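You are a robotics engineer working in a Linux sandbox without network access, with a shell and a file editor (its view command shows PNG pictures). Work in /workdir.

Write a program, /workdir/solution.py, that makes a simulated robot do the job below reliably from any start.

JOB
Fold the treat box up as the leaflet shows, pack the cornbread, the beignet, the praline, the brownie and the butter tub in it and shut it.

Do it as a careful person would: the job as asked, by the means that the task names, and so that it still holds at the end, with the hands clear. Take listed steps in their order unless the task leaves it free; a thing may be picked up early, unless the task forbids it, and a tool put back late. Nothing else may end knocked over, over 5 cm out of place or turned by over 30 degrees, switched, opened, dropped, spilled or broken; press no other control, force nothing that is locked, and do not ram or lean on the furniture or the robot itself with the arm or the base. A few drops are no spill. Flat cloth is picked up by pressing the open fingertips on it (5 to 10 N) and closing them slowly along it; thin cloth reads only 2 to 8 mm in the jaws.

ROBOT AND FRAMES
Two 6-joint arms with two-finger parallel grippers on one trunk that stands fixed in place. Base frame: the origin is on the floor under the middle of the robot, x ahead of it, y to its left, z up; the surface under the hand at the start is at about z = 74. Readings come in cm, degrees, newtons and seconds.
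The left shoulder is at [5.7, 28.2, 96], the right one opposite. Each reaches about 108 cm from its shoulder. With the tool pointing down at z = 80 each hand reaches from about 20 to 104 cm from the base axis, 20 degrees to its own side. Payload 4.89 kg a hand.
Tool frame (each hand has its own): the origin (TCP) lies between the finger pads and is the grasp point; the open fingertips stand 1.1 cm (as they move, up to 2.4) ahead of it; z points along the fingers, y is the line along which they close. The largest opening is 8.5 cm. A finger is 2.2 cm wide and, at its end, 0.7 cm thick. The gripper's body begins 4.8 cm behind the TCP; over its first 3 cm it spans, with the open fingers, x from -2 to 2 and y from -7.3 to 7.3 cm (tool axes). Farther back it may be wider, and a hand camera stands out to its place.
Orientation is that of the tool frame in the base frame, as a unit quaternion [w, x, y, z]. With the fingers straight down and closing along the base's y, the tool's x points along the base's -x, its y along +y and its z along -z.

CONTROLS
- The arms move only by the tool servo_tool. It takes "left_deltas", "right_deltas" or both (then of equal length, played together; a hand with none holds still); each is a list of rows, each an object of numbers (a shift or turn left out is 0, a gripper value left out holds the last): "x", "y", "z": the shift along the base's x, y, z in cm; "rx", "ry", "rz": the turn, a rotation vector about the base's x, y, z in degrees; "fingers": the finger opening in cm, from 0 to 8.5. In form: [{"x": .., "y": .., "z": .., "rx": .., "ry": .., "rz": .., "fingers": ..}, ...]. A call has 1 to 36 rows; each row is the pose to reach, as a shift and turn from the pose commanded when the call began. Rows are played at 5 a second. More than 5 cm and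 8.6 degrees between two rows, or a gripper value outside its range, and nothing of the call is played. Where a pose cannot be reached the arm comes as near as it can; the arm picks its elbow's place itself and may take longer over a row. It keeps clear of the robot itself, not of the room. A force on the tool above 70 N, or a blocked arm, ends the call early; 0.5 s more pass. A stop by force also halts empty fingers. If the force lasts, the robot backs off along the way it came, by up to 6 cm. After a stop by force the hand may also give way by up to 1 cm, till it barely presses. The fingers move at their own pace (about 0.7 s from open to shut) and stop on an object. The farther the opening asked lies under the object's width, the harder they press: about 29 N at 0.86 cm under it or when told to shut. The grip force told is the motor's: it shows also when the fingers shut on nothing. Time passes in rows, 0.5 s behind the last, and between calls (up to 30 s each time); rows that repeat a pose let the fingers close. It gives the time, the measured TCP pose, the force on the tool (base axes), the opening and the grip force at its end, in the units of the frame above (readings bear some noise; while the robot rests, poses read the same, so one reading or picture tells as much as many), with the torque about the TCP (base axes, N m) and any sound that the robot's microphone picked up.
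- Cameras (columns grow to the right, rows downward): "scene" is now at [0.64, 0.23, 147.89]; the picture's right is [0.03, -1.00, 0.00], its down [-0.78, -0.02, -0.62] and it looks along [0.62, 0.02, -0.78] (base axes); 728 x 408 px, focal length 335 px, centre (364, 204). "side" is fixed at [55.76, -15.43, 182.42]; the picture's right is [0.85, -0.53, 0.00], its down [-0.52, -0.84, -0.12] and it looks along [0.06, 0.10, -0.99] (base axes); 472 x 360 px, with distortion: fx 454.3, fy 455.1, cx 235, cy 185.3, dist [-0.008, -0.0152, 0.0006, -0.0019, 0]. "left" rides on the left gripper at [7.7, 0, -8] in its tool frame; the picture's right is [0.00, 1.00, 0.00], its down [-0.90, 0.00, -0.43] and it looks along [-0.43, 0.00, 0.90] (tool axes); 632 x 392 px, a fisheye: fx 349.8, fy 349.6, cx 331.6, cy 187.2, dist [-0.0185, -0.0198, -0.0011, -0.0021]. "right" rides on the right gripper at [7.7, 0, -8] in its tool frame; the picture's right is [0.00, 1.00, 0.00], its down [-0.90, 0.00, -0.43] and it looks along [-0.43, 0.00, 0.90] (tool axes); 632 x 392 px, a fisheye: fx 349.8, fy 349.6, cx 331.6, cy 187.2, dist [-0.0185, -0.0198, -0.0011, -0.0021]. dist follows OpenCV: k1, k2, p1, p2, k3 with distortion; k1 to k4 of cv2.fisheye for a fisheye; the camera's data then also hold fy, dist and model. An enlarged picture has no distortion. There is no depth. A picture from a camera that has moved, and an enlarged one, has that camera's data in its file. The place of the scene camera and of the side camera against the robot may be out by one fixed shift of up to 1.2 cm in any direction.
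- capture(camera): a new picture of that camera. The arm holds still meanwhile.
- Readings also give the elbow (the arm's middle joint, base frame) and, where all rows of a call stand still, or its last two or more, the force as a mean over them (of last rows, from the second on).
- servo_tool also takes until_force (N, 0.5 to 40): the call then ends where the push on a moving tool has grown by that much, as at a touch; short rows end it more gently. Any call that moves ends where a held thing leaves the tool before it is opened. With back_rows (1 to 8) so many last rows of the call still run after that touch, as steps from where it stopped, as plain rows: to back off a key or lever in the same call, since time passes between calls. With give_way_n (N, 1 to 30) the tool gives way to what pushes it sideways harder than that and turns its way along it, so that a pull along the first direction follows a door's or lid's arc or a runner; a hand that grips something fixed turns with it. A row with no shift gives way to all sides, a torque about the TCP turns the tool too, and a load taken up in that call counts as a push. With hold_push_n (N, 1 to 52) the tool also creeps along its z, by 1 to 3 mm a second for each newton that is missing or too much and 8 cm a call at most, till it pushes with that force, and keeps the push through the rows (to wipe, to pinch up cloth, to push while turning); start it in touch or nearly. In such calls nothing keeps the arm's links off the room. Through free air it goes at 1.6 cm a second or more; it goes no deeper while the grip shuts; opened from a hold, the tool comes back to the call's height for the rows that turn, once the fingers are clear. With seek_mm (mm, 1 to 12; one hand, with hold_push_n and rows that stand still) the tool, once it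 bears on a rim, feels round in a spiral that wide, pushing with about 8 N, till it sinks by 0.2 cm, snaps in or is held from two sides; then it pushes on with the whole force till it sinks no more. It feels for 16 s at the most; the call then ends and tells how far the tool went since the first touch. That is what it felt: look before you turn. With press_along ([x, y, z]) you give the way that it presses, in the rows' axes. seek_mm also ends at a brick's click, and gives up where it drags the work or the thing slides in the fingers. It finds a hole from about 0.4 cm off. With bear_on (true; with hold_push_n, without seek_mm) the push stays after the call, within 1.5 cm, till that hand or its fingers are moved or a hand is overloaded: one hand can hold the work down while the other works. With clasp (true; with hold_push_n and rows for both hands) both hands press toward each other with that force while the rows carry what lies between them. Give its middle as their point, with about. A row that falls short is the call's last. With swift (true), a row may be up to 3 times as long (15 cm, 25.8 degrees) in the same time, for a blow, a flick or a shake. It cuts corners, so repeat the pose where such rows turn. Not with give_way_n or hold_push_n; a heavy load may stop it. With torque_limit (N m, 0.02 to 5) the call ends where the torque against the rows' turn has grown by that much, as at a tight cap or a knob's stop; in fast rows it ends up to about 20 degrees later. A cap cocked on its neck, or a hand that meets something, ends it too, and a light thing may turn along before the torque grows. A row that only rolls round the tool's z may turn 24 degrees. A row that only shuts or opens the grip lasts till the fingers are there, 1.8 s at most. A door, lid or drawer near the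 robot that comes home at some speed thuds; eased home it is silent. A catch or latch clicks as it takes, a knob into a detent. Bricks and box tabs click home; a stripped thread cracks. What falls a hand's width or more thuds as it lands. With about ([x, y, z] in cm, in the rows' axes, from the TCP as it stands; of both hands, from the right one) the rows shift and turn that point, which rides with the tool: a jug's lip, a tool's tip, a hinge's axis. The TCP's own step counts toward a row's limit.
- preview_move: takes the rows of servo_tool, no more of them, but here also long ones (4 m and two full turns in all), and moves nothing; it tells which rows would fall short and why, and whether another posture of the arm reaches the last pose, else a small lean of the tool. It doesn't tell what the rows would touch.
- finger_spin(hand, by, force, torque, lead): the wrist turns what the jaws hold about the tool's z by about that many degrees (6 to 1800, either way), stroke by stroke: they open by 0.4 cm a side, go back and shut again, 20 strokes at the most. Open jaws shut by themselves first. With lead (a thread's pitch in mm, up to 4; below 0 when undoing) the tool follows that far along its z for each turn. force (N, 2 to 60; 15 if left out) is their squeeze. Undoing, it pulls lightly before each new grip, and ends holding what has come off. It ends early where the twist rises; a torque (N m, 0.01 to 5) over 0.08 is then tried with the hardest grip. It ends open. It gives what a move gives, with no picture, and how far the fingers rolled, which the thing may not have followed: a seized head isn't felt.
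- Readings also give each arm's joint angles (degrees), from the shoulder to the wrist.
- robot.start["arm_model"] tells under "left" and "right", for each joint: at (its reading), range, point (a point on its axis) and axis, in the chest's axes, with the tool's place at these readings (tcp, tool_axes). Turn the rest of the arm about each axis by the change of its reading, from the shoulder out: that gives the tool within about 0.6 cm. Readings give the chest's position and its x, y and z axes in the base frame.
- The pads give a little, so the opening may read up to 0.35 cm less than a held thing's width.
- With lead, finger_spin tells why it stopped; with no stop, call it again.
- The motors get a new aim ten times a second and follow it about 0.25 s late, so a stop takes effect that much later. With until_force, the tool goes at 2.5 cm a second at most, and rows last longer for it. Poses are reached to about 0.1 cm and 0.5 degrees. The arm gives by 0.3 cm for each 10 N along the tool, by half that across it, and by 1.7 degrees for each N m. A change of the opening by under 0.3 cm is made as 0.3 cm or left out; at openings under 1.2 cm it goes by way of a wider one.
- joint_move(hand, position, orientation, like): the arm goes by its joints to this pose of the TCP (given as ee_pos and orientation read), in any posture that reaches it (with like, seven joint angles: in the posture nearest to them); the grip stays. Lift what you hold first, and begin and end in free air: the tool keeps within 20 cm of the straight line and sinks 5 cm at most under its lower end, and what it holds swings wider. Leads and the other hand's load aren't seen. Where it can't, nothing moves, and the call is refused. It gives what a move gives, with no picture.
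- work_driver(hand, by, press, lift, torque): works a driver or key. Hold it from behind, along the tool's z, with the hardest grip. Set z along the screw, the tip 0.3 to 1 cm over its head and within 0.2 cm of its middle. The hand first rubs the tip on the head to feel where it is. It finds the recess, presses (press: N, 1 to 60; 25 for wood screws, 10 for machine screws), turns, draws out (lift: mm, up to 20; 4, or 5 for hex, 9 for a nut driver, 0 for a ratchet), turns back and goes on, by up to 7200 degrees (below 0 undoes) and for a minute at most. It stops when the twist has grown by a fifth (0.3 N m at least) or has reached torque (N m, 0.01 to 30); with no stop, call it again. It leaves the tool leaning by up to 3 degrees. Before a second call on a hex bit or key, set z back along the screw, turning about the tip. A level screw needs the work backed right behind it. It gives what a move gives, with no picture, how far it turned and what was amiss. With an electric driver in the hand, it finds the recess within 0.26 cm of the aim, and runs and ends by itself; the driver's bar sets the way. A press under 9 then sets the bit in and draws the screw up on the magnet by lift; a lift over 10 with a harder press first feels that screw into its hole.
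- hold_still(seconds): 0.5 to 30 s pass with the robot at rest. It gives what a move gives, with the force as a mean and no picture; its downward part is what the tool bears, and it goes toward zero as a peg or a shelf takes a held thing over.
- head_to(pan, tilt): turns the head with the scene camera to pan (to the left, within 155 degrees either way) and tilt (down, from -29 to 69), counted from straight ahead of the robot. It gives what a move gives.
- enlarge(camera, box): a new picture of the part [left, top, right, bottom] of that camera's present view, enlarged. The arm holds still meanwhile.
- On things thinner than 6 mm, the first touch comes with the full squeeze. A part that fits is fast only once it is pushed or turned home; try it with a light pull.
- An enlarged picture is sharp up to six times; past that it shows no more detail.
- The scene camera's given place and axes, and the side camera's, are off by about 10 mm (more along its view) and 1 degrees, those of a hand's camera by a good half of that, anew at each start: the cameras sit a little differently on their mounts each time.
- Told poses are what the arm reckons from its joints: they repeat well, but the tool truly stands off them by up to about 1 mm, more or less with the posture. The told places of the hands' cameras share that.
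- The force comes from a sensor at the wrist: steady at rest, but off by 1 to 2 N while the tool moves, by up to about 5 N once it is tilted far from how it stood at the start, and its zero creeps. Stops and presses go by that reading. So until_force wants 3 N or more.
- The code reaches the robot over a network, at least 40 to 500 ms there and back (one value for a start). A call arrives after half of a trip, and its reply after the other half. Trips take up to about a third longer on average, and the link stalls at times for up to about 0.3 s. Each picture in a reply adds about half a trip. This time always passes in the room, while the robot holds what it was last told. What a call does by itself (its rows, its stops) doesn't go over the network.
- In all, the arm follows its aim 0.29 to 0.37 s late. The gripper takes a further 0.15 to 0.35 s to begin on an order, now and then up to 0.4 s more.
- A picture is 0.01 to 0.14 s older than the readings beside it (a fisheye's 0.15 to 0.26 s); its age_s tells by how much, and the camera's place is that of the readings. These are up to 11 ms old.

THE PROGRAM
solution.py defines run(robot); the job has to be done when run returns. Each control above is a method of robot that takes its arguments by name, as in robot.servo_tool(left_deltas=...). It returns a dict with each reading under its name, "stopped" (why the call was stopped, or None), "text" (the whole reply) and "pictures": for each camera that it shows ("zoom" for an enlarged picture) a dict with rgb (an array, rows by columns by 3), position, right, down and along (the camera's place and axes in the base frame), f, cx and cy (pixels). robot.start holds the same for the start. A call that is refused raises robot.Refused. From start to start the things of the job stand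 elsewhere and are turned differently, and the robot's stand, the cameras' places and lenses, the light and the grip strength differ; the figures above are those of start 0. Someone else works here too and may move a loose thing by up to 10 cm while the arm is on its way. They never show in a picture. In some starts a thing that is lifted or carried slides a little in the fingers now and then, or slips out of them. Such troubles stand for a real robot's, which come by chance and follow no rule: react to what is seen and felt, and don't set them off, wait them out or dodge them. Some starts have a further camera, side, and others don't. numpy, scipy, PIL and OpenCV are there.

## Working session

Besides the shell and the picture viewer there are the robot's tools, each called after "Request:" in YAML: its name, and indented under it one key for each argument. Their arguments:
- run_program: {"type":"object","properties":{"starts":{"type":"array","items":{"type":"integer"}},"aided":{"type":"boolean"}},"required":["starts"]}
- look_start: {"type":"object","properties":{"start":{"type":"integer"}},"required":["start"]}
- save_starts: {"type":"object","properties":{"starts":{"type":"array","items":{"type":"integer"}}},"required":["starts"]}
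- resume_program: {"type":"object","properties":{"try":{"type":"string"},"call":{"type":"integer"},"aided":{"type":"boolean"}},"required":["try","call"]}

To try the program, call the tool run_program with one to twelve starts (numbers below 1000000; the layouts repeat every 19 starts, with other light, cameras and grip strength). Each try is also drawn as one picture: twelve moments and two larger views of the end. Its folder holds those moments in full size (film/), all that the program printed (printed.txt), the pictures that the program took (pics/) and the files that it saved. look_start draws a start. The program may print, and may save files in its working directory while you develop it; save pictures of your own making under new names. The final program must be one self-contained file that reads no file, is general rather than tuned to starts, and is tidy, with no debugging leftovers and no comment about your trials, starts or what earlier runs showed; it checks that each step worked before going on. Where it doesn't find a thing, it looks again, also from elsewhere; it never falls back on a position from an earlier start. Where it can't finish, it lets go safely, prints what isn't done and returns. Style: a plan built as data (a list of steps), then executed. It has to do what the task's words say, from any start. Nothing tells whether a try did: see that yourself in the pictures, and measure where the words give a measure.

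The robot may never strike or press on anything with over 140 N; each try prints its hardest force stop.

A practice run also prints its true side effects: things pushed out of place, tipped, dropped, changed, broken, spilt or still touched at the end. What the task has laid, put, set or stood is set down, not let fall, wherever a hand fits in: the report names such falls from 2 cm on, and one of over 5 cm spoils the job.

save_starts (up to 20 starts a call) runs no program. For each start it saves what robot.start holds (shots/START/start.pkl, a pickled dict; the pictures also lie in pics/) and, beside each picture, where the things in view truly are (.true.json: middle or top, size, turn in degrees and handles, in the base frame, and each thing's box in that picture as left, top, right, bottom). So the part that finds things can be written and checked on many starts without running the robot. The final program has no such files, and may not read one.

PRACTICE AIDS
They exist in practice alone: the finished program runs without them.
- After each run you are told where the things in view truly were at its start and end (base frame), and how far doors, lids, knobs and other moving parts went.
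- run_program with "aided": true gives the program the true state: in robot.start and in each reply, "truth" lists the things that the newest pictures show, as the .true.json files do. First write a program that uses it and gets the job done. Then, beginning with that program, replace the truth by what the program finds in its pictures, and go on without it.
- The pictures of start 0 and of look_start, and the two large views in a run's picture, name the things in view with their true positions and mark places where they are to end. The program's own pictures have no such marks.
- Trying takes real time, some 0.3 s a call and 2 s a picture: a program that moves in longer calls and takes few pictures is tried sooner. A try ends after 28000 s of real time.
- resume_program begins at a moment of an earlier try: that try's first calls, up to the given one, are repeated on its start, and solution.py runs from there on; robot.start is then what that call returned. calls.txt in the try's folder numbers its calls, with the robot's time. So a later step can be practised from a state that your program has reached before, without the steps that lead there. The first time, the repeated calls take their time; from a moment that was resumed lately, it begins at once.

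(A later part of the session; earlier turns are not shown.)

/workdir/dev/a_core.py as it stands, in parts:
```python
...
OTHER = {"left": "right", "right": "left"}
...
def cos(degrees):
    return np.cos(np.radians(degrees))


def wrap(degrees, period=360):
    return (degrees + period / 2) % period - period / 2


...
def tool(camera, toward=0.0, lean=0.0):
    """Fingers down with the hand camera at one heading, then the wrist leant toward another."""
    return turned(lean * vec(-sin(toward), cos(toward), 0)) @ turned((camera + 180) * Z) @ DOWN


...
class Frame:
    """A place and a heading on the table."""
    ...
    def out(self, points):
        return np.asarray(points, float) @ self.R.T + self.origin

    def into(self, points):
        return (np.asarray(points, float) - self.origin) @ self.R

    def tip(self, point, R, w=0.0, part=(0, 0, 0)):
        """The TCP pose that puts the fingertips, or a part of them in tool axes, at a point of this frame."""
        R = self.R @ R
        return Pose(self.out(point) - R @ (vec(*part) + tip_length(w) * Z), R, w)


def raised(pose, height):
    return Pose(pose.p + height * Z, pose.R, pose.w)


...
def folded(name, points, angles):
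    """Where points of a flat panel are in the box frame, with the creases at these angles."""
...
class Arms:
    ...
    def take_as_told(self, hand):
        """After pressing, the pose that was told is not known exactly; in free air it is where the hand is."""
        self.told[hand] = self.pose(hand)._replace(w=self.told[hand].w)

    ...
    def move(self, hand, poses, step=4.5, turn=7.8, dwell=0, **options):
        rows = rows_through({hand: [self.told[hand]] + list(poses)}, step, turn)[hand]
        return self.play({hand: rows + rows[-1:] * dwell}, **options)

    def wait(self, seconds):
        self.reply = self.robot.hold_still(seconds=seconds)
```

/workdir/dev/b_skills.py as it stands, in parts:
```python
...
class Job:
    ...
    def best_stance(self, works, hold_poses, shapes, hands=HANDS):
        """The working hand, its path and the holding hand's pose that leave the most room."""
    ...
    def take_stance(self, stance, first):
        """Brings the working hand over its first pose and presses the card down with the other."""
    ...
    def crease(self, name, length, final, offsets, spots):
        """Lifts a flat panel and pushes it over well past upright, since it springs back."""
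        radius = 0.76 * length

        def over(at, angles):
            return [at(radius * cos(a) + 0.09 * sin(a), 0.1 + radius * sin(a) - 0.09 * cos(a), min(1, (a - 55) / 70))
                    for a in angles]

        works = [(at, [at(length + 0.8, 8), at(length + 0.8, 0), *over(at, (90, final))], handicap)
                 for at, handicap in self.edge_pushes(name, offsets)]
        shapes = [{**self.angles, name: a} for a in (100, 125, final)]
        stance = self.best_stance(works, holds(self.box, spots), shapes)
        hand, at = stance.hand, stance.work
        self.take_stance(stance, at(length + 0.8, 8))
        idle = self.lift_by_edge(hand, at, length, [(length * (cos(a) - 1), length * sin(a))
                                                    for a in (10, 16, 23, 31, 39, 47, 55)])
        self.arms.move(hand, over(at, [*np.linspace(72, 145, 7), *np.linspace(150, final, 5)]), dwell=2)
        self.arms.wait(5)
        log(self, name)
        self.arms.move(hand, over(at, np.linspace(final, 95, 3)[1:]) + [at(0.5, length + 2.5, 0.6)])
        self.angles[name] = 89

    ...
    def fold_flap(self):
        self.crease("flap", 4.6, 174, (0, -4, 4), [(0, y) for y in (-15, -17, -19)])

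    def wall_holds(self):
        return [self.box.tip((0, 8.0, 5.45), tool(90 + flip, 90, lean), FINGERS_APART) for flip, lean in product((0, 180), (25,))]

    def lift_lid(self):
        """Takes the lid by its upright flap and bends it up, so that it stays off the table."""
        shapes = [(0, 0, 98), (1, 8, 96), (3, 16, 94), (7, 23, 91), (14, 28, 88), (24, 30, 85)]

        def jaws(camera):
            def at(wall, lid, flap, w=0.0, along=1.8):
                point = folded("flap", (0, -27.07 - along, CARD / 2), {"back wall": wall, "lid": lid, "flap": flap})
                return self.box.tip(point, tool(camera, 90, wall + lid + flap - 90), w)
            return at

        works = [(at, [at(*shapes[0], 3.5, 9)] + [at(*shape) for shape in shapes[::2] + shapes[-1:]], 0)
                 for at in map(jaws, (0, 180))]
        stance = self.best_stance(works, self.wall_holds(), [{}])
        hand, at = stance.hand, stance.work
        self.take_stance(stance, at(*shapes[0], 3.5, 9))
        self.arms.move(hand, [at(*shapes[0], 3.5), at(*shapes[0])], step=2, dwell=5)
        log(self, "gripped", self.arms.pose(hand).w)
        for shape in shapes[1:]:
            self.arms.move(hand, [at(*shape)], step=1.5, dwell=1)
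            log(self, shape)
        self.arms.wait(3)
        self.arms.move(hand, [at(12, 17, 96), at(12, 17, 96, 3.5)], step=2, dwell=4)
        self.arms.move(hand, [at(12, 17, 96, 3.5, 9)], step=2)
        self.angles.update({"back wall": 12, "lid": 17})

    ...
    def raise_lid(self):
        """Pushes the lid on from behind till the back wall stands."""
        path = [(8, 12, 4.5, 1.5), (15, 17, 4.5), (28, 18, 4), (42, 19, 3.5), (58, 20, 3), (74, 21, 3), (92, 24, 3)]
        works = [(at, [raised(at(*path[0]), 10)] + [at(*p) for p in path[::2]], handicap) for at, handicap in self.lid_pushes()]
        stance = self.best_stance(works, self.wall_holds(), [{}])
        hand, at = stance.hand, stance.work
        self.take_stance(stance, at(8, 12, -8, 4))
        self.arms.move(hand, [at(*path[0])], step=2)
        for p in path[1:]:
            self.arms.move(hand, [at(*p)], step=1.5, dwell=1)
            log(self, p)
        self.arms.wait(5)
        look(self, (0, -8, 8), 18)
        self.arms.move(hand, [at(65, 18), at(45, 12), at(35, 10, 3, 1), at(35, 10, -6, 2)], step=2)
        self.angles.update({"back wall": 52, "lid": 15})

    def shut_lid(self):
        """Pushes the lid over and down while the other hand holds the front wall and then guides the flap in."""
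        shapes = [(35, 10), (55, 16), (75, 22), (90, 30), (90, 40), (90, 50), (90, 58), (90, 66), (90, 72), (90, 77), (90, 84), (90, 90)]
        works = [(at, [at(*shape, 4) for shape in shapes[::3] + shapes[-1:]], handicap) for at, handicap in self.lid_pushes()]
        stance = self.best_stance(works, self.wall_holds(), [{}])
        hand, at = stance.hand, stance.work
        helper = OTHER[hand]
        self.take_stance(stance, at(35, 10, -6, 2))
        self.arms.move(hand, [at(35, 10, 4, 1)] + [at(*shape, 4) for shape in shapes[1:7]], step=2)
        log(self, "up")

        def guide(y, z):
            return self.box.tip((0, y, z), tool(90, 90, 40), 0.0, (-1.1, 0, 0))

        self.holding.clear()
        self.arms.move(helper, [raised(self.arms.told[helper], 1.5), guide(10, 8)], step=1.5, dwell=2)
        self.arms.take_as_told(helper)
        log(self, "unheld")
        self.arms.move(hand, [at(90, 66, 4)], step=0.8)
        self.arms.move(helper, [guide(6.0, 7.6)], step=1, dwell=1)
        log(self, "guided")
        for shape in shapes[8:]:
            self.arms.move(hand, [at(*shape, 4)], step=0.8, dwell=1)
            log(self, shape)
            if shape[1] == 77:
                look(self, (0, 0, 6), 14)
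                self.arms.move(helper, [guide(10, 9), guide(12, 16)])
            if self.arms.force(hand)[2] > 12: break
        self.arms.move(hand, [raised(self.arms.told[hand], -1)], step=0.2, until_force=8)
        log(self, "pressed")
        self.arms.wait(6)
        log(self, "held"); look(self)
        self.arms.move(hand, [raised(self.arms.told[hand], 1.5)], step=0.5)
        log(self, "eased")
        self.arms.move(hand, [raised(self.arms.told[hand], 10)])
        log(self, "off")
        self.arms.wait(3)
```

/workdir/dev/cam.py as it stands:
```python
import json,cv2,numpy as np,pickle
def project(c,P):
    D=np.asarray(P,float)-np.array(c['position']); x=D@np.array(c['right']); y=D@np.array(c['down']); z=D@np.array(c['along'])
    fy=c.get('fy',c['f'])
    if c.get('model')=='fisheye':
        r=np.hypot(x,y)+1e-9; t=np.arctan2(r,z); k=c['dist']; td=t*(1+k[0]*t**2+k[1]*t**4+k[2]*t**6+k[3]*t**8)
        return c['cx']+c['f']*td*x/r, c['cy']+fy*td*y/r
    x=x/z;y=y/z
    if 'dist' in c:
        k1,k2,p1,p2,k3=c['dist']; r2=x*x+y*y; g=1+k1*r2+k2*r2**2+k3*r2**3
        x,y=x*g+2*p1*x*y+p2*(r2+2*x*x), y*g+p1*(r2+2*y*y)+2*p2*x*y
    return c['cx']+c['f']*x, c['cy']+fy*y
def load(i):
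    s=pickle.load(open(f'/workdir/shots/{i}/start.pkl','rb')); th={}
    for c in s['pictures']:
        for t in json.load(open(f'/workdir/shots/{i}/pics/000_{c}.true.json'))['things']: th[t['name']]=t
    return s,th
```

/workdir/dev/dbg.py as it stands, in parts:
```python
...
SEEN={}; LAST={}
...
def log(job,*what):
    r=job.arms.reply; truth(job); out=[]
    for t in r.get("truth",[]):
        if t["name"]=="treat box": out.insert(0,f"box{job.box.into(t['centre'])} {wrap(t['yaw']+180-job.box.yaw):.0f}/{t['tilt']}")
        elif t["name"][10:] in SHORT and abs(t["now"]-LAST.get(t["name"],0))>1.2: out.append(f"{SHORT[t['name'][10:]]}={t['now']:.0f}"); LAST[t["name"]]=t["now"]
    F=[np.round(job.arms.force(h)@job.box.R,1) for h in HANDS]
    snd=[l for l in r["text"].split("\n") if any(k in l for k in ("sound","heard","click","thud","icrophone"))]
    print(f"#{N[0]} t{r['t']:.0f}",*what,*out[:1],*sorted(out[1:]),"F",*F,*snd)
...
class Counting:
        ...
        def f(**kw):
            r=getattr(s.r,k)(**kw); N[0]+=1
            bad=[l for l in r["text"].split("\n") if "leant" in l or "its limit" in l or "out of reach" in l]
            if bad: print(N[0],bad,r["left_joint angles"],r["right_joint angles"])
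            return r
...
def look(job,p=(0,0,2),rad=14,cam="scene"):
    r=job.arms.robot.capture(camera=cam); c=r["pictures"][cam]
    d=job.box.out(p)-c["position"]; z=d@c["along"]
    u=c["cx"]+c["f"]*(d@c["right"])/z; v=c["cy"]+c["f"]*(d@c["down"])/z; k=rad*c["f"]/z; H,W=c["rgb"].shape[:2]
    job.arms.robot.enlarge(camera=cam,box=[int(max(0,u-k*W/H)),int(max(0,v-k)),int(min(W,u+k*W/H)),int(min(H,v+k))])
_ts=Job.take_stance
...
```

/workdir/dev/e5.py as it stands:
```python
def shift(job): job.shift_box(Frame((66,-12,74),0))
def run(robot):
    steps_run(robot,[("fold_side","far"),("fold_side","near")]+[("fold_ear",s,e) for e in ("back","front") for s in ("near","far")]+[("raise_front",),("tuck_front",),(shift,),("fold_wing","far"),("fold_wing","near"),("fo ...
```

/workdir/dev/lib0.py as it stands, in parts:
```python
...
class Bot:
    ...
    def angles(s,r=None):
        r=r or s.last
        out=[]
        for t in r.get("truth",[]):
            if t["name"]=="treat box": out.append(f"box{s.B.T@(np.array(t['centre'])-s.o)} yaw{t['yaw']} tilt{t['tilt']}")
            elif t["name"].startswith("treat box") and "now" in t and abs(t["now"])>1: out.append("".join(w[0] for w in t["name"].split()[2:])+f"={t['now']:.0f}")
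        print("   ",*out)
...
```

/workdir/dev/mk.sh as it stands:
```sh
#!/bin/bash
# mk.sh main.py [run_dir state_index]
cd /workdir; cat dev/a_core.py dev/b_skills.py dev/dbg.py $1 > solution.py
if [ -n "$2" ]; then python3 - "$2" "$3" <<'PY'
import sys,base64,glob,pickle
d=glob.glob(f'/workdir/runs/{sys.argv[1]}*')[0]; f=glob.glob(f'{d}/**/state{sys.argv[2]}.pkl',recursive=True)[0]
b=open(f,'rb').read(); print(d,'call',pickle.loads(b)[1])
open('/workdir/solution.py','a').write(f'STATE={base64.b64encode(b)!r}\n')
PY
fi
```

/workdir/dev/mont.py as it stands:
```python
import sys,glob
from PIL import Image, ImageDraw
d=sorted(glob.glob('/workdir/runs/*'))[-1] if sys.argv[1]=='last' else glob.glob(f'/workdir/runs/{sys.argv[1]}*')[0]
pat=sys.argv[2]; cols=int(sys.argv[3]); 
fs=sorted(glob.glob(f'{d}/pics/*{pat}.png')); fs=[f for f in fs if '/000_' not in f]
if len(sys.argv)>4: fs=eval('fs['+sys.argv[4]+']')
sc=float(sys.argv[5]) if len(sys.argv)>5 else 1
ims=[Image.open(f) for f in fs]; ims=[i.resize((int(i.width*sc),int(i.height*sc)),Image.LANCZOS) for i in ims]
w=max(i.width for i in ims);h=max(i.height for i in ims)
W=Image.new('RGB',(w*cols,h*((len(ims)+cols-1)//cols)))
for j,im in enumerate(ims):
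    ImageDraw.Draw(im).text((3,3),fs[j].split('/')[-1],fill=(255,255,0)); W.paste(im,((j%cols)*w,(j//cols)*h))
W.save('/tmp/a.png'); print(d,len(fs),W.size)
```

Request:
run_program:
  starts: [5,4,12]
  aided: true

```text
start 5: the program ran to its end; ended at 82 s after 63 calls; force stops 0; side effects: none; picture: runs/044_start5/film.png
truly, at the start (base frame, cm): treat box middle [68.9, -23.1, 74.1], turned 178.0 degrees; cornbread middle [57.0, 21.4, 75.9], turned -86.0 degrees; treat box inside top [68.9, -23.2, 74.2], turned 178.0 degrees; beignet middle [57.0, 5.4, 76.0], turned -87.0 degrees; praline middle [65.2, 17.3, 75.7], turned -70.0 degrees; brownie middle [57.0, 13.4, 75.8], turned -96.0 degrees; butter tub middle [65.2, 9.3, 75.9], turned -90.0 degrees; treat box right side middle [57.6, -22.6, 74.1], turned to -0.0 degrees (shut 90.0, open 0.0); treat box right front ear middle [58.0, -12.5, 74.1], turned to -0.0 degrees (shut 90.0, open 0.0); treat box right back ear middle [57.2, -32.7, 74.1], turned to 0.0 degrees (shut 90.0, open 0.0); treat box front wall middle [69.3, -12.9, 74.1], turned to -0.0 degrees (shut 90.0, open 0.0); box leaflet middle [81.9, 20.5, 87.3], turned -90.0 degrees; treat box wall top middle [69.4, -10.0, 74.1], turned to -0.0 degrees (shut 90.0, open 0.0); treat box inner wall middle [69.5, -7.1, 74.1], turned to -0.0 degrees (shut 90.0, open 0.0); treat box back wall middle [68.5, -33.3, 74.1], turned to -0.0 degrees (shut 90.0, open 0.0); teal cutting board middle [61.0, 13.4, 74.4], turned -90.0 degrees
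truly, at the end (base frame, cm): treat box middle [68.9, -23.1, 74.1], turned 178.0 degrees; cornbread middle [57.0, 21.4, 75.9], turned -86.0 degrees; treat box inside top [68.9, -23.2, 74.2], turned 178.0 degrees; beignet middle [57.0, 5.4, 76.0], turned -87.0 degrees; praline middle [65.2, 17.3, 75.7], turned -70.0 degrees; brownie middle [57.0, 13.4, 75.8], turned -96.0 degrees; butter tub middle [65.2, 9.3, 75.9], turned -90.0 degrees; teal cutting board middle [61.0, 13.4, 74.4], turned -90.0 degrees; box leaflet middle [81.9, 20.5, 87.3], turned -90.0 degrees; treat box inner wall middle [69.5, -7.1, 74.1], turned to -0.0 degrees (shut 90.0, open 0.0); treat box wall top middle [69.4, -10.0, 74.1], turned to -0.0 degrees (shut 90.0, open 0.0); treat box front wall middle [69.3, -12.9, 74.1], turned to -0.0 degrees (shut 90.0, open 0.0); treat box right front ear middle [58.0, -12.5, 74.1], turned to -0.0 degrees (shut 90.0, open 0.0); treat box left front ear middle [80.5, -13.4, 74.1], turned to -0.0 degrees (shut 90.0, open 0.0); treat box right side middle [57.6, -22.6, 74.1], turned to -0.0 degrees (shut 90.0, open 0.0); treat box left side middle [80.2, -23.5, 74.1], turned to -0.0 degrees (shut 90.0, open 0.0)
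truly, parts that move: treat box right side turns from 90 (shut) to 0 (open) degrees: -0 at the start, -0 to -0 on the way, -0 at the end; treat box right front ear turns from 90 (shut) to 0 (open) degrees: -0 at the start, -0 to -0 on the way, -0 at the end; treat box right back ear turns from 90 (shut) to 0 (open) degrees: 0 at the start, 0 to 0 on the way, 0 at the end; treat box front wall turns from 90 (shut) to 0 (open) degrees: -0 at the start, -0 to -0 on the way, -0 at the end; treat box wall top turns from 90 (shut) to 0 (open) degrees: -0 at the start, -0 to -0 on the way, -0 at the end; treat box inner wall turns from 90 (shut) to 0 (open) degrees: -0 at the start, -0 to -0 on the way, -0 at the end; treat box back wall turns from 90 (shut) to 0 (open) degrees: -0 at the start, -0 to -0 on the way, -0 at the end; treat box right lid wing turns from 90 (shut) to 0 (open) degrees: 0 at the start, 0 to 0 on the way, 0 at the end
seq (0.25, -0.3, 0.25, -0.3, 0.25, -0.1)
cornbread 4.6 4.88:0.1 4.44:4.1 4.81:0.0 4.44:6.0 4.88:0.0 4.53:1.2
beignet 4.7 4.92:0.0 4.49:5.6 4.97:0.0 4.49:1.9 4.97:0.1 4.55:0.1
praline 4.3 4.55:0.1 4.12:4.8 4.6:0.0 4.07:2.9 4.55:0.0 4.21:0.3
butter tub 4.5 4.81:0.0 4.49:9.2 4.76:0.1 4.49:9.8 4.76:0.1 4.49:2.4

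start 4: the program ran to its end; ended at 67 s after 53 calls; force stops 0; side effects: none; picture: runs/044_start4/film.png
truly, at the start (base frame, cm): treat box middle [46.2, -26.1, 74.1], turned 169.0 degrees; cornbread middle [31.0, 19.3, 75.9], turned -86.0 degrees; treat box inside top [46.1, -26.2, 74.2], turned 169.0 degrees; beignet middle [30.9, 3.3, 76.0], turned -87.0 degrees; praline middle [39.1, 15.2, 75.7], turned -70.0 degrees; brownie middle [30.9, 11.3, 75.8], turned -96.0 degrees; butter tub middle [39.1, 7.2, 75.9], turned -90.0 degrees; box leaflet middle [56.6, 14.4, 87.3], turned -89.0 degrees; treat box left side middle [57.3, -28.3, 74.1], turned to -0.0 degrees (shut 90.0, open 0.0); teal cutting board middle [34.9, 11.3, 74.4], turned -90.0 degrees; treat box left front ear middle [59.2, -18.4, 74.1], turned to -0.0 degrees (shut 90.0, open 0.0); treat box left back ear middle [55.2, -38.2, 74.1], turned to 0.0 degrees (shut 90.0, open 0.0); treat box front wall middle [48.2, -16.1, 74.1], turned to -0.0 degrees (shut 90.0, open 0.0); treat box inner wall middle [49.3, -10.4, 74.1], turned to -0.0 degrees (shut 90.0, open 0.0); treat box left lid wing middle [52.3, -48.1, 74.1], turned to 0.0 degrees (shut 90.0, open 0.0); treat box wall top middle [48.8, -13.3, 74.1], turned to -0.0 degrees (shut 90.0, open 0.0)
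truly, at the end (base frame, cm): treat box middle [46.2, -26.1, 74.1], turned 169.0 degrees; cornbread middle [31.0, 19.3, 75.9], turned -86.0 degrees; treat box inside top [46.1, -26.2, 74.2], turned 169.0 degrees; beignet middle [30.9, 3.2, 76.0], turned -87.0 degrees; praline middle [39.2, 15.2, 75.7], turned -70.0 degrees; brownie middle [30.9, 11.3, 75.8], turned -96.0 degrees; butter tub middle [39.1, 7.2, 75.9], turned -90.0 degrees; teal cutting board middle [34.9, 11.3, 74.4], turned -90.0 degrees; box leaflet middle [56.6, 14.4, 87.3], turned -89.0 degrees; treat box inner wall middle [49.3, -10.4, 74.1], turned to -0.0 degrees (shut 90.0, open 0.0); treat box right front ear middle [37.1, -13.9, 74.1], turned to -0.0 degrees (shut 90.0, open 0.0); treat box wall top middle [48.8, -13.3, 74.1], turned to -0.0 degrees (shut 90.0, open 0.0); treat box front wall middle [48.2, -16.1, 74.1], turned to -0.0 degrees (shut 90.0, open 0.0); treat box right side middle [35.1, -23.9, 74.1], turned to -0.0 degrees (shut 90.0, open 0.0); treat box left front ear middle [59.2, -18.4, 74.1], turned to -0.0 degrees (shut 90.0, open 0.0); treat box back wall middle [44.2, -36.1, 74.1], turned to -0.0 degrees (shut 90.0, open 0.0)
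truly, parts that move: treat box left side turns from 90 (shut) to 0 (open) degrees: -0 at the start, -0 to -0 on the way, -0 at the end; treat box left front ear turns from 90 (shut) to 0 (open) degrees: -0 at the start, -0 to -0 on the way, -0 at the end; treat box left back ear turns from 90 (shut) to 0 (open) degrees: 0 at the start, 0 to 0 on the way, 0 at the end; treat box front wall turns from 90 (shut) to 0 (open) degrees: -0 at the start, -0 to -0 on the way, -0 at the end; treat box inner wall turns from 90 (shut) to 0 (open) degrees: -0 at the start, -0 to -0 on the way, -0 at the end; treat box left lid wing turns from 90 (shut) to 0 (open) degrees: 0 at the start, 0 to 0 on the way, 0 at the end; treat box wall top turns from 90 (shut) to 0 (open) degrees: -0 at the start, -0 to -0 on the way, -0 at the end; treat box back wall turns from 90 (shut) to 0 (open) degrees: -0 at the start, -0 to -0 on the way, -0 at the end
seq (1.6, -0.3, 0.25, -0.1)
cornbread 4.6 6.17:0.2 4.44:5.0 4.92:0.0 4.56:1.2
beignet 4.7 6.24:0.1 4.44:0.8 4.92:0.0 4.63:0.1
praline 4.3 5.92:0.1 4.15:3.1 4.56:0.1 4.28:0.5
butter tub 4.5 6.24:0.0 4.49:6.6 4.8:0.0 4.49:1.2

start 12: the program ran to its end; ended at 95 s after 70 calls; force stops 0; side effects: none; picture: runs/044_start12/film.png
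truly, at the start (base frame, cm): treat box middle [38.8, -23.6, 74.1], turned 176.0 degrees; cornbread middle [26.3, 21.7, 75.9], turned -84.0 degrees; treat box inside top [38.8, -23.7, 74.2], turned 176.0 degrees; beignet middle [26.9, 5.7, 76.0], turned -85.0 degrees; praline middle [34.6, 18.0, 75.7], turned -68.0 degrees; brownie middle [26.6, 13.7, 75.8], turned -94.0 degrees; butter tub middle [34.9, 10.0, 75.9], turned -88.0 degrees; treat box left side middle [50.1, -24.3, 74.1], turned to -0.0 degrees (shut 90.0, open 0.0); treat box left front ear middle [50.7, -14.1, 74.1], turned to -0.0 degrees (shut 90.0, open 0.0); box leaflet middle [51.8, 21.3, 87.3], turned -92.0 degrees; treat box left back ear middle [49.5, -34.4, 74.1], turned to 0.0 degrees (shut 90.0, open 0.0); door lever middle [67.2, 66.1, 102.1], turned to -0.0 degrees (shut 0.0, open 40.0); treat box front wall middle [39.4, -13.4, 74.1], turned to -0.0 degrees (shut 90.0, open 0.0); treat box left lid wing middle [47.9, -44.5, 74.1], turned to 0.0 degrees (shut 90.0, open 0.0); treat box wall top middle [39.6, -10.5, 74.1], turned to -0.0 degrees (shut 90.0, open 0.0); treat box back wall middle [38.2, -33.7, 74.1], turned to -0.0 degrees (shut 90.0, open 0.0)
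truly, at the end (base frame, cm): treat box middle [38.8, -23.6, 74.1], turned 176.0 degrees; cornbread middle [26.3, 21.6, 75.9], turned -84.0 degrees; treat box inside top [38.8, -23.7, 74.2], turned 176.0 degrees; beignet middle [26.9, 5.7, 76.0], turned -85.0 degrees; praline middle [34.7, 18.0, 75.7], turned -68.0 degrees; brownie middle [26.6, 13.7, 75.8], turned -94.0 degrees; butter tub middle [35.0, 10.0, 75.9], turned -88.0 degrees; teal cutting board middle [30.6, 13.9, 74.4], turned -88.0 degrees; box leaflet middle [51.8, 21.3, 87.3], turned -92.0 degrees; treat box inner wall middle [39.8, -7.6, 74.1], turned to -0.0 degrees (shut 90.0, open 0.0); treat box wall top middle [39.6, -10.5, 74.1], turned to -0.0 degrees (shut 90.0, open 0.0); treat box right front ear middle [28.2, -12.8, 74.1], turned to -0.0 degrees (shut 90.0, open 0.0); treat box front wall middle [39.4, -13.4, 74.1], turned to -0.0 degrees (shut 90.0, open 0.0); treat box left front ear middle [50.7, -14.1, 74.1], turned to -0.0 degrees (shut 90.0, open 0.0); treat box right side middle [27.5, -22.9, 74.1], turned to -0.0 degrees (shut 90.0, open 0.0); treat box left side middle [50.1, -24.3, 74.1], turned to -0.0 degrees (shut 90.0, open 0.0)
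truly, parts that move: treat box left side turns from 90 (shut) to 0 (open) degrees: -0 at the start, -0 to -0 on the way, -0 at the end; treat box left front ear turns from 90 (shut) to 0 (open) degrees: -0 at the start, -0 to -0 on the way, -0 at the end; treat box left back ear turns from 90 (shut) to 0 (open) degrees: 0 at the start, 0 to 0 on the way, 0 at the end; door lever turns from 0 (shut) to 40 (open) degrees: -0 at the start, -0 to -0 on the way, -0 at the end; treat box front wall turns from 90 (shut) to 0 (open) degrees: -0 at the start, -0 to -0 on the way, -0 at the end; treat box left lid wing turns from 90 (shut) to 0 (open) degrees: 0 at the start, 0 to 0 on the way, 0 at the end; treat box wall top turns from 90 (shut) to 0 (open) degrees: -0 at the start, -0 to -0 on the way, -0 at the end; treat box back wall turns from 90 (shut) to 0 (open) degrees: -0 at the start, -0 to -0 on the way, -0 at the end
seq (0.6, -0.2, 0.6, -0.2, 0.6, -0.2, 0.25, -0.1)
cornbread 4.6 5.25:0.0 4.51:2.5 5.21:0.0 4.47:3.2 5.27:0.0 4.43:0.0 4.83:0.0 4.56:0.0
beignet 4.7 5.35:0.1 4.47:6.1 5.31:0.0 4.47:5.2 5.35:0.0 4.6:1.6 5.0:0.0 4.6:1.0
praline 4.3 4.91:0.0 4.2:2.2 4.87:0.0 4.16:3.3 4.96:0.1 4.12:7.0 4.56:0.0 4.2:1.7
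butter tub 4.5 5.08:0.0 4.47:4.4 5.12:0.0 4.47:4.1 5.12:0.1 4.47:4.2 4.81:0.0 4.47:1.5
```

```bash
cd /workdir; python3 - <<'EOF'
s=open('dev/b_skills.py').read()
s=s.replace("over(at, [*np.linspace(72, 145, 7), *np.linspace(150, final, 5)])","over(at, [*np.arange(72, final - 18, 12), *np.linspace(final - 14, final, 5)])")
s=s.replace("""over(at, np.linspace(final, 95, 3)[1:]) + [at(0.5, length + 2.5, 0.6)])
        self.angles[name] = 89""","""over(at, np.linspace(final, 0.58 * final, 3)[1:]) + [at(length * cos(0.56 * final) + 0.7, length + 2.5, 0.6)])
        self.angles[name] = 0.57 * final""")
s=s.replace('self.crease("flap", 4.6, 174,','self.crease("flap", 4.6, 108,')
s=s.replace("shapes = [(0, 0, 98), (1, 8, 96), (3, 16, 94), (7, 23, 91), (14, 28, 88), (24, 30, 85)]","shapes = [(0, 0, 64), (1, 8, 65), (3, 16, 66), (7, 23, 67), (14, 28, 68), (26, 31, 68)]")
s=s.replace("at(12, 17, 96","at(12, 17, 64")
s=s.replace("""        for shape in shapes[1:]:
            self.arms.move(hand, [at(*shape)], step=1.5, dwell=1)
            log(self, shape)
        self.arms.wait(3)""","""        self.arms.move(hand, [at(*shape) for shape in shapes[1:]], step=1.5, dwell=10)
        log(self, "up")""")
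s=s.replace("(74, 21, 3), (92, 24, 3)]","(74, 21, 3), (90, 27, 3), (90, 38, 3), (90, 48, 3)]")
s=s.replace("""        for p in path[1:]:
            self.arms.move(hand, [at(*p)], step=1.5, dwell=1)
            log(self, p)
        self.arms.wait(5)
        look(self, (0, -8, 8), 18)
        self.arms.move(hand, [at(65, 18), at(45, 12), at(35, 10, 3, 1), at(35, 10, -6, 2)], step=2)
        self.angles.update({"back wall": 52, "lid": 15})""","""        self.arms.move(hand, [at(*p) for p in path[1:]], step=1.5, dwell=1)
        log(self, "up")
        self.arms.wait(5)
        self.arms.move(hand, [at(88, 32), at(65, 28), at(45, 22), at(35, 18, 3, 1), at(35, 18, -6, 2)], step=2)
        look(self, (0, -10, 6), 14); log(self, "rest")
        self.angles.update({"back wall": 45, "lid": 28})""")
i=s.index("    def shut_lid(self):")
s=s[:i]+'''    def shut_lid(self):
        """One open hand pushes the lid over and backs the box; the other bends the flap in and presses the lid home."""
        def spread(camera):
            def at(wall, lid, back=0.0):
                point = folded("lid", (0, -12.87 - 7.7, 0), {"back wall": wall, "lid": lid}) - back * Y
                return self.box.tip(point, tool(camera, -90, 38), 8.5, tool(camera).T @ Y * 4.25)
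            return at

        def on_flap(lid, flap, off=0.0):
            point = folded("flap", (0, -27.07 - 2.9, -off), {"back wall": 90, "lid": lid, "flap": flap})
            return self.box.tip(point, tool(90, 90, 15), 0.0, (-1.1, 0, 0))

        def on_lid(lid, off=0.0):
            point = folded("lid", (0, -12.87 - 11.5, -off), {"back wall": 90, "lid": lid})
            return self.box.tip(point, tool(90, 90, 15), 0.0, (1.1 if lid > 75 else 0, 0, 0))

        shapes = [(35, 22, 5), (45, 26), (60, 28), (75, 30), (90, 33), (90, 42), (90, 50)]
        works = [(at, [raised(at(*shapes[0]), 12)] + [at(*shape) for shape in shapes[::2]], 0) for at in map(spread, (0, 180))]
        stance = self.best_stance(works, self.wall_holds(), [{}])
        hand, at = stance.hand, stance.work
        helper = OTHER[hand]
        self.take_stance(stance, raised(at(35, 22, 7), 12))
        self.arms.move(hand, [at(*shape) for shape in shapes], step=2, dwell=1)
        log(self, "up")
        self.holding.clear()
        self.arms.move(helper, [raised(self.arms.told[helper], 1.5), on_flap(70, 40, 3)], step=1.5, dwell=2)
        self.arms.take_as_told(helper)
        self.arms.move(hand, [at(90, 58, -0.3)], step=0.6, dwell=1)
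        log(self, "backed"); look(self, (0, 0, 6), 12)
        self.arms.move(helper, [on_flap(58, 60, 2), on_flap(58, 62)], step=1.5)
        for shape in [(62, 66), (63, 78), (64, 90), (66, 102), (71, 105), (76, 105)]:
            self.arms.move(helper, [on_flap(*shape)], step=0.4, dwell=1)
            log(self, shape)
        look(self, (0, 0, 6), 12)
        self.arms.move(helper, [on_flap(76, 105, 1.5), raised(on_flap(76, 105, 2), 5), on_lid(74, 2)], step=1.5, dwell=1)
        log(self, "let")
        for lid in (76, 83, 90.5):
            self.arms.move(helper, [on_lid(lid)], step=0.5, dwell=1)
            log(self, lid)
        self.arms.wait(4)
        self.arms.move(helper, [on_lid(90, 2), on_lid(90, 12)])
        log(self, "off")
        self.arms.move(hand, [at(90, 58, 2), raised(at(90, 58, 4), 10)])
        log(self, "off")
        self.arms.wait(10)
'''
open('dev/b_skills.py','w').write(s)
d=open('dev/dbg.py').read()
d=d.replace('''    job.arms.robot.enlarge(camera=cam,''','''    for t in r.get("truth",[]): SEEN[t["name"]]=t
    job.arms.robot.enlarge(camera=cam,''')
open('dev/dbg.py','w').write(d)
EOF
dev/mk.sh dev/e5.py; python3 dev/fake.py "[5]" | grep -v "^#" | tail -9; dev/mk.sh dev/e5.py 040 11
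```

```text
== 11 fold_flap [] at call 117
  stance 2.0 right cam-90 lean13@90 hold[  0. -15.] cam60 lean25@60
== 12 lift_lid [] at call 127
  stance 2.0 right cam180 lean26@-90 hold[0. 8.] cam90 lean25@90
== 13 raise_lid [] at call 136
  stance 2.0 right cam-90 lean30@-90 hold[0. 8.] cam90 lean25@90
== 14 shut_lid [] at call 143
  stance 2.0 right cam180 lean38@-90 hold[0. 8.] cam90 lean25@90
cpu 11.6
/workdir/runs/040_start5 call 177
```

Request:
resume_program:
  try: "040_start5"
  call: 177
  aided: true

```text
start 5: the program ran to its end; ended at 546 s after 57 calls; force stops 0; side effects: none; picture: runs/045_start5/film.png
truly, at the start (base frame, cm): treat box middle [68.9, -23.1, 74.1], turned 178.0 degrees; cornbread middle [57.0, 21.4, 75.9], turned -86.0 degrees; treat box inside top [68.9, -23.2, 74.2], turned 178.0 degrees; beignet middle [57.0, 5.4, 76.0], turned -87.0 degrees; praline middle [65.2, 17.3, 75.7], turned -70.0 degrees; brownie middle [57.0, 13.4, 75.8], turned -96.0 degrees; butter tub middle [65.2, 9.3, 75.9], turned -90.0 degrees; treat box right side middle [57.6, -22.6, 74.1], turned to -0.0 degrees (shut 90.0, open 0.0); treat box right front ear middle [58.0, -12.5, 74.1], turned to -0.0 degrees (shut 90.0, open 0.0); treat box right back ear middle [57.2, -32.7, 74.1], turned to 0.0 degrees (shut 90.0, open 0.0); treat box front wall middle [69.3, -12.9, 74.1], turned to -0.0 degrees (shut 90.0, open 0.0); box leaflet middle [81.9, 20.5, 87.3], turned -90.0 degrees; treat box wall top middle [69.4, -10.0, 74.1], turned to -0.0 degrees (shut 90.0, open 0.0); treat box inner wall middle [69.5, -7.1, 74.1], turned to -0.0 degrees (shut 90.0, open 0.0); treat box back wall middle [68.5, -33.3, 74.1], turned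 to -0.0 degrees (shut 90.0, open 0.0); teal cutting board middle [61.0, 13.4, 74.4], turned -90.0 degrees
truly, at the end (base frame, cm): treat box middle [66.6, -11.8, 74.1], turned -180.0 degrees; cornbread middle [57.0, 21.4, 75.9], turned -86.0 degrees; treat box inside top [66.6, -11.9, 74.2], turned -180.0 degrees; beignet middle [57.0, 5.4, 76.0], turned -87.0 degrees; praline middle [65.2, 17.3, 75.7], turned -70.0 degrees; brownie middle [57.0, 13.4, 75.8], turned -96.0 degrees; butter tub middle [65.2, 9.3, 75.9], turned -90.0 degrees; treat box back wall middle [66.6, -19.3, 76.8], turned to 87.8 degrees (shut 90.0, open 0.0); treat box lid middle [66.6, -12.3, 79.4], turned to 92.6 degrees (shut 90.0, open 0.0); treat box wall top middle [66.6, -4.5, 79.5], turned to 88.2 degrees (shut 90.0, open 0.0); treat box left back ear middle [72.3, -19.0, 76.7], turned to 89.6 degrees (shut 90.0, open 0.0); treat box right back ear middle [60.9, -19.0, 76.7], turned to 89.6 degrees (shut 90.0, open 0.0); treat box lid flap middle [66.6, -5.1, 77.1], turned to 87.2 degrees (shut 90.0, open 0.0); treat box inner wall middle [66.6, -4.8, 76.9], turned to 91.0 degrees (shut 90.0, open 0.0); treat box front wall middle [66.6, -4.3, 76.8], turned to 89.5 degrees (shut 90.0, open 0.0); treat box right front ear middle [61.0, -4.5, 76.7], turned to 89.6 degrees (shut 90.0, open 0.0)
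truly, parts that move: treat box right side turns from 90 (shut) to 0 (open) degrees: -0 at the start, -0 to 91.3 on the way, 91.2 at the end; treat box right front ear turns from 90 (shut) to 0 (open) degrees: -0 at the start, -0 to 90 on the way, 89.6 at the end; treat box right back ear turns from 90 (shut) to 0 (open) degrees: 0 at the start, 0 to 90.7 on the way, 89.6 at the end; treat box front wall turns from 90 (shut) to 0 (open) degrees: -0 at the start, -0 to 90.4 on the way, 89.5 at the end; treat box wall top turns from 90 (shut) to 0 (open) degrees: -0 at the start, -0 to 88.2 on the way, 88.2 at the end; treat box inner wall turns from 90 (shut) to 0 (open) degrees: -0 at the start, -0 to 96.2 on the way, 91 at the end; treat box back wall turns from 90 (shut) to 0 (open) degrees: -0 at the start, -0.1 to 90.5 on the way, 87.8 at the end; treat box left side turns from 90 (shut) to 0 (open) degrees: 91.3 at the start, 91.2 to 91.3 on the way, 91.2 at the end
== 11 fold_flap [] at call 177
  stance 2.0 right cam-90 lean13@90 hold[  0. -15.] cam60 lean25@60
#190 t439 lifted box[0.  0.  0.1] 0/0 fbe=90 flap=60 fs=91 fwg=100 nbe=91 ns=91 nw=99 F [-5.2  4.1 20.2] [ 1.6 -3.   1.6]
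#192 t447 flap box[0.  0.  0.1] 0/0 flap=106 F [-5.   3.9 20.1] [ 1.5 -2.   0.1]
#193 t449 done box[0.  0.  0.1] 0/0 flap=61 F [-5.7  4.4 20.6] [ 1.2  0.  -0.7]
== 12 lift_lid [] at call 193
  stance 2.0 right cam180 lean26@-90 hold[0. 8.] cam90 lean25@90
#199 t464 gripped 0.21 box[0.1 0.  0.1] 0/0 flap=64 fw=90 iw=91 wt=88 F [-4.9  1.3 20.3] [0.1 0.4 0.4]
#200 t470 up box[0.1 0.  0.3] 0/2 flap=67 lid=38 F [-2.9  2.5 20.4] [ 0.4 -0.8 -1.1]
#202 t476 done box[0.1 0.  0.1] 0/0 flap=61 lid=14 F [-2.2  0.9 19.8] [ 1.2 -0.5 -0.2]
== 13 raise_lid [] at call 202
  stance 2.0 right cam-90 lean30@-90 hold[-0.  8.] cam90 lean25@90
#205 t488 up box[0.1 0.  0.1] 0/0 bw=90 lid=48 F [-2.3  1.  19.3] [-0.2 -1.3  0.3]
#209 t497 rest box[0.1 0.  0.1] 0/0 lid=24 F [-2.4  1.3 18.9] [-0.3 -0.4 -1.1]
#209 t497 done box[0.1 0.  0.1] 0/0 F [-2.4  1.3 18.9] [-0.3 -0.4 -1.1]
== 14 shut_lid [] at call 209
  stance 2.0 right cam180 lean38@-90 hold[-0.  8.] cam90 lean25@90
#211 t506 up box[0.  0.  0.2] 0/0 lid=50 nfe=90 F [-2.3  0.9 18.9] [-0.3 -1.8 -0.4]
#213 t509 backed box[0.  0.4 0.1] 0/0 lid=57 F [-0.6  0.6 -0.2] [-0.4 -0.9  0.5]
#217 t512 (62, 66) box[0.  0.2 0.1] 0/0 flap=69 lid=62 F [-0.5  0.5  0.6] [-0.9 -0.6 -0.3]
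#218 t514 (63, 78) box[0.  0.  0.1] 0/0 flap=76 lid=64 F [-0.4  1.5  0.8] [-0.7 -1.2 -0.3]
#219 t515 (64, 90) box[0.  0.  0.1] 0/0 flap=88 F [0.  1.9 1.1] [-0.6 -1.8 -0.4]
#220 t516 (66, 102) box[ 0.  -0.1  0.1] 0/0 flap=100 lid=67 F [-0.7  2.3  0.7] [-0.8 -2.1 -0.5]
#221 t518 (71, 105) box[ 0.  -0.1  0.1] 0/0 flap=104 lid=72 F [-1.2  1.9  0.8] [-0.7 -2.2 -0.4]
#222 t520 (76, 105) box[0.  0.  0.1] 0/0 lid=77 F [-0.6  2.1  0.7] [-0.7 -2.2 -0.6]
#225 t522 let box[0.  0.3 0.1] 0/0 bw=87 flap=94 F [-0.7  0.5  0.2] [-0.6 -0.6  0. ]
#226 t524 76 box[0.  0.3 0.1] 0/0 lid=79 F [-0.6  0.1  0.9] [-0.6 -0.6 -0.2]
#227 t526 83 box[0.  0.3 0.1] 0/0 flap=92 lid=85 F [-0.7  0.3  0.8] [-0.6 -0.5 -0.1]
#228 t527 90.5 box[0.  0.3 0.1] 0/0 bw=88 flap=87 lid=93 F [-0.7  0.5  0.3] [-0.7 -0.7  0. ]
#230 t533 off box[0.  0.3 0.1] 0/0 F [-0.6  0.9 -0.4] [-0.6 -0.6 -0.1]
#231 t535 off box[0.  0.3 0.1] 0/0 F [-1.   0.5 -0.2] [-0.3 -0.7 -0.7]
#232 t545 done box[0.  0.3 0.1] 0/0 F [-1.1  0.2 -0.4] [-0.5 -0.4 -0.6]
```

```bash
cd /workdir; python3 dev/mont.py last zoom 2 : 0.8; cat runs/045*/printed.txt | head -22
```

```text
/workdir/runs/045_start5 4 (1164, 652)
== 11 fold_flap [] at call 177
  stance 2.0 right cam-90 lean13@90 hold[  0. -15.] cam60 lean25@60
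#190 t439 lifted box[0.  0.  0.1] 0/0 fbe=90 flap=60 fs=91 fwg=100 nbe=91 ns=91 nw=99 F [-5.2  4.1 20.2] [ 1.6 -3.   1.6]
#192 t447 flap box[0.  0.  0.1] 0/0 flap=106 F [-5.   3.9 20.1] [ 1.5 -2.   0.1]
#193 t449 done box[0.  0.  0.1] 0/0 flap=61 F [-5.7  4.4 20.6] [ 1.2  0.  -0.7]
== 12 lift_lid [] at call 193
  stance 2.0 right cam180 lean26@-90 hold[0. 8.] cam90 lean25@90
#199 t464 gripped 0.21 box[0.1 0.  0.1] 0/0 flap=64 fw=90 iw=91 wt=88 F [-4.9  1.3 20.3] [0.1 0.4 0.4]
#200 t470 up box[0.1 0.  0.3] 0/2 flap=67 lid=38 F [-2.9  2.5 20.4] [ 0.4 -0.8 -1.1]
#202 t476 done box[0.1 0.  0.1] 0/0 flap=61 lid=14 F [-2.2  0.9 19.8] [ 1.2 -0.5 -0.2]
== 13 raise_lid [] at call 202
  stance 2.0 right cam-90 lean30@-90 hold[-0.  8.] cam90 lean25@90
#205 t488 up box[0.1 0.  0.1] 0/0 bw=90 lid=48 F [-2.3  1.  19.3] [-0.2 -1.3  0.3]
#209 t497 rest box[0.1 0.  0.1] 0/0 lid=24 F [-2.4  1.3 18.9] [-0.3 -0.4 -1.1]
#209 t497 done box[0.1 0.  0.1] 0/0 F [-2.4  1.3 18.9] [-0.3 -0.4 -1.1]
== 14 shut_lid [] at call 209
  stance 2.0 right cam180 lean38@-90 hold[-0.  8.] cam90 lean25@90
#211 t506 up box[0.  0.  0.2] 0/0 lid=50 nfe=90 F [-2.3  0.9 18.9] [-0.3 -1.8 -0.4]
#213 t509 backed box[0.  0.4 0.1] 0/0 lid=57 F [-0.6  0.6 -0.2] [-0.4 -0.9  0.5]
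#217 t512 (62, 66) box[0.  0.2 0.1] 0/0 flap=69 lid=62 F [-0.5  0.5  0.6] [-0.9 -0.6 -0.3]
#218 t514 (63, 78) box[0.  0.  0.1] 0/0 flap=76 lid=64 F [-0.4  1.5  0.8] [-0.7 -1.2 -0.3]
#219 t515 (64, 90) box[0.  0.  0.1] 0/0 flap=88 F [0.  1.9 1.1] [-0.6 -1.8 -0.4]
```

View /tmp/a.png

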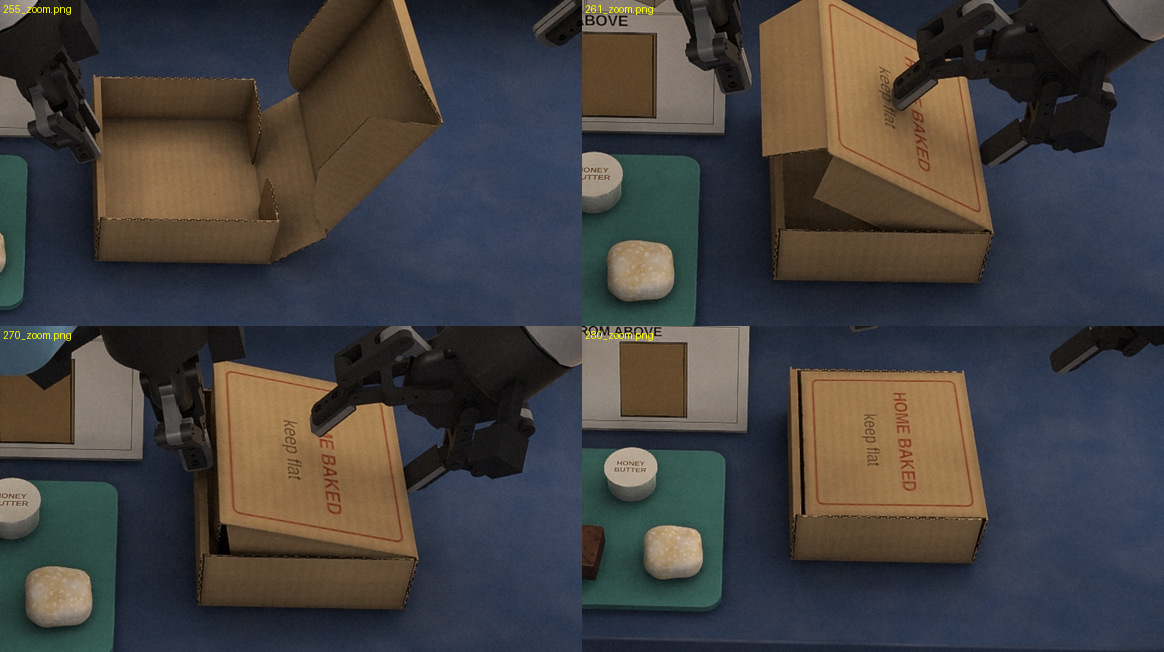

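```bash
cd /workdir; cp dev/b_skills.py dev/b_skills_v1.py; cat > /tmp/l.py <<'EOF'
import sys,glob,json,pickle; sys.path.insert(0,'/workdir/dev')
from cam import load
exec(open('/workdir/dev/a_core.py').read())
np.set_printoptions(precision=1,suppress=True)
L={}
for i in range(19):
    s,th=load(i)
    b=th['treat box']; box=Frame((*b['centre'][:2],74),b['yaw']+180)
    l=th.get('box leaflet'); f=Frame((*l["centre"][:2],74),l["yaw"]+90); T=Frame(f.out((-32,0,0)),f.yaw)
    br=th['brownie']; bf=Frame((*br['centre'][:2],74),br['yaw']+96); bd=Frame(bf.out((4.0,0,0)),bf.yaw)
    L[i]=dict(box=(box.origin,wrap(box.yaw)),table=(T.origin,wrap(T.yaw)),board=(bd.origin,wrap(bd.yaw)))
    print(i,'table',T.origin[:2],round(wrap(T.yaw)),'box',T.into(box.origin)[:2],round(wrap(box.yaw-T.yaw)),'board',T.into(bd.origin)[:2],round(wrap(bd.yaw-T.yaw)),'gap',round((T.into(bd.origin)-T.into(box.origin))[1]-12,1),list(s['pictures']),s['left_ee_pos'],s['right_ee_pos'])
pickle.dump(L,open('/workdir/dev/layouts.pkl','wb'))
EOF
python3 /tmp/l.py; python3 - <<'EOF'
from PIL import Image
W=Image.new('RGB',(364*4,204*5))
for i in range(19):
    import pickle
    s=pickle.load(open(f'/workdir/shots/{i}/start.pkl','rb'))
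    W.paste(Image.fromarray(s['pictures']['scene']['rgb']).resize((364,204),Image.LANCZOS),((i%4)*364,(i//4)*204))
W.save('/tmp/a.png')
EOF
```

```text
0 table [36.2  7.8] 45 box [ 14.5 -43.5] -32 board [ 9.8 -5.9] -1 gap 25.5 ['scene', 'right', 'left', 'side'] [48.8, 27.63, 107.03] [57.42, -17.15, 104.68]
1 table [20.8 20.5] 2 box [ 15.6 -41.1] 26 board [10. -9.] 2 gap 20.1 ['scene', 'right', 'left', 'side'] [52.18, 20.5, 102.67] [57.37, -20.16, 97.42]
2 table [19.9 10.5] 0 box [ 11.6 -40.8] 3 board [11.  -4.9] 2 gap 23.9 ['scene', 'right', 'left', 'side'] [53.84, 15.64, 99.38] [55.61, -41.92, 107.55]
3 table [19.9 20.5] 0 box [ 19.4 -42.2] -5 board [11.4 -3.3] -4 gap 26.9 ['scene', 'right', 'left', 'side'] [49.46, 39.94, 99.02] [65.59, -20.93, 106.52]
4 table [24.6 13.8] 1 box [ 20.9 -40.3] -12 board [10.2 -2.7] -1 gap 25.6 ['scene', 'right', 'left', 'side'] [52.79, 18.68, 98.52] [70.62, -28.75, 101.62]
5 table [49.9 20.5] 0 box [ 19.  -43.6] -2 board [11.1 -7.1] 0 gap 24.5 ['scene', 'right', 'left', 'side'] [59.55, 33.56, 105.07] [52.59, -19.41, 102.4]
6 table [25.6 16.4] -1 box [ 13.  -41.5] 19 board [10.8 -2.8] 3 gap 26.7 ['scene', 'right', 'left', 'side'] [51.81, 21.35, 107.4] [68.94, -30.87, 100.75]
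7 table [24.9 15.5] 0 box [ 21.3 -40.5] -17 board [10.8 -1.9] 2 gap 26.6 ['scene', 'right', 'left', 'side'] [58.04, 28.45, 99.71] [66.6, -28.71, 102.85]
8 table [19.9 25.5] 0 box [ 15.8 -41.1] 15 board [11.2 -0.6] -177 gap 28.5 ['scene', 'right', 'left', 'side'] [47.39, 46.85, 108.06] [55.51, -7.86, 107.78]Traceback (most recent call last):
  File "/tmp/l.py", line 9, in <module>
    l=th.get('box leaflet'); f=Frame((*l["centre"][:2],74),l["yaw"]+90); T=Frame(f.out((-32,0,0)),f.yaw)
                                       ~^^^^^^^^^^
TypeError: 'NoneType' object is not subscriptable
```

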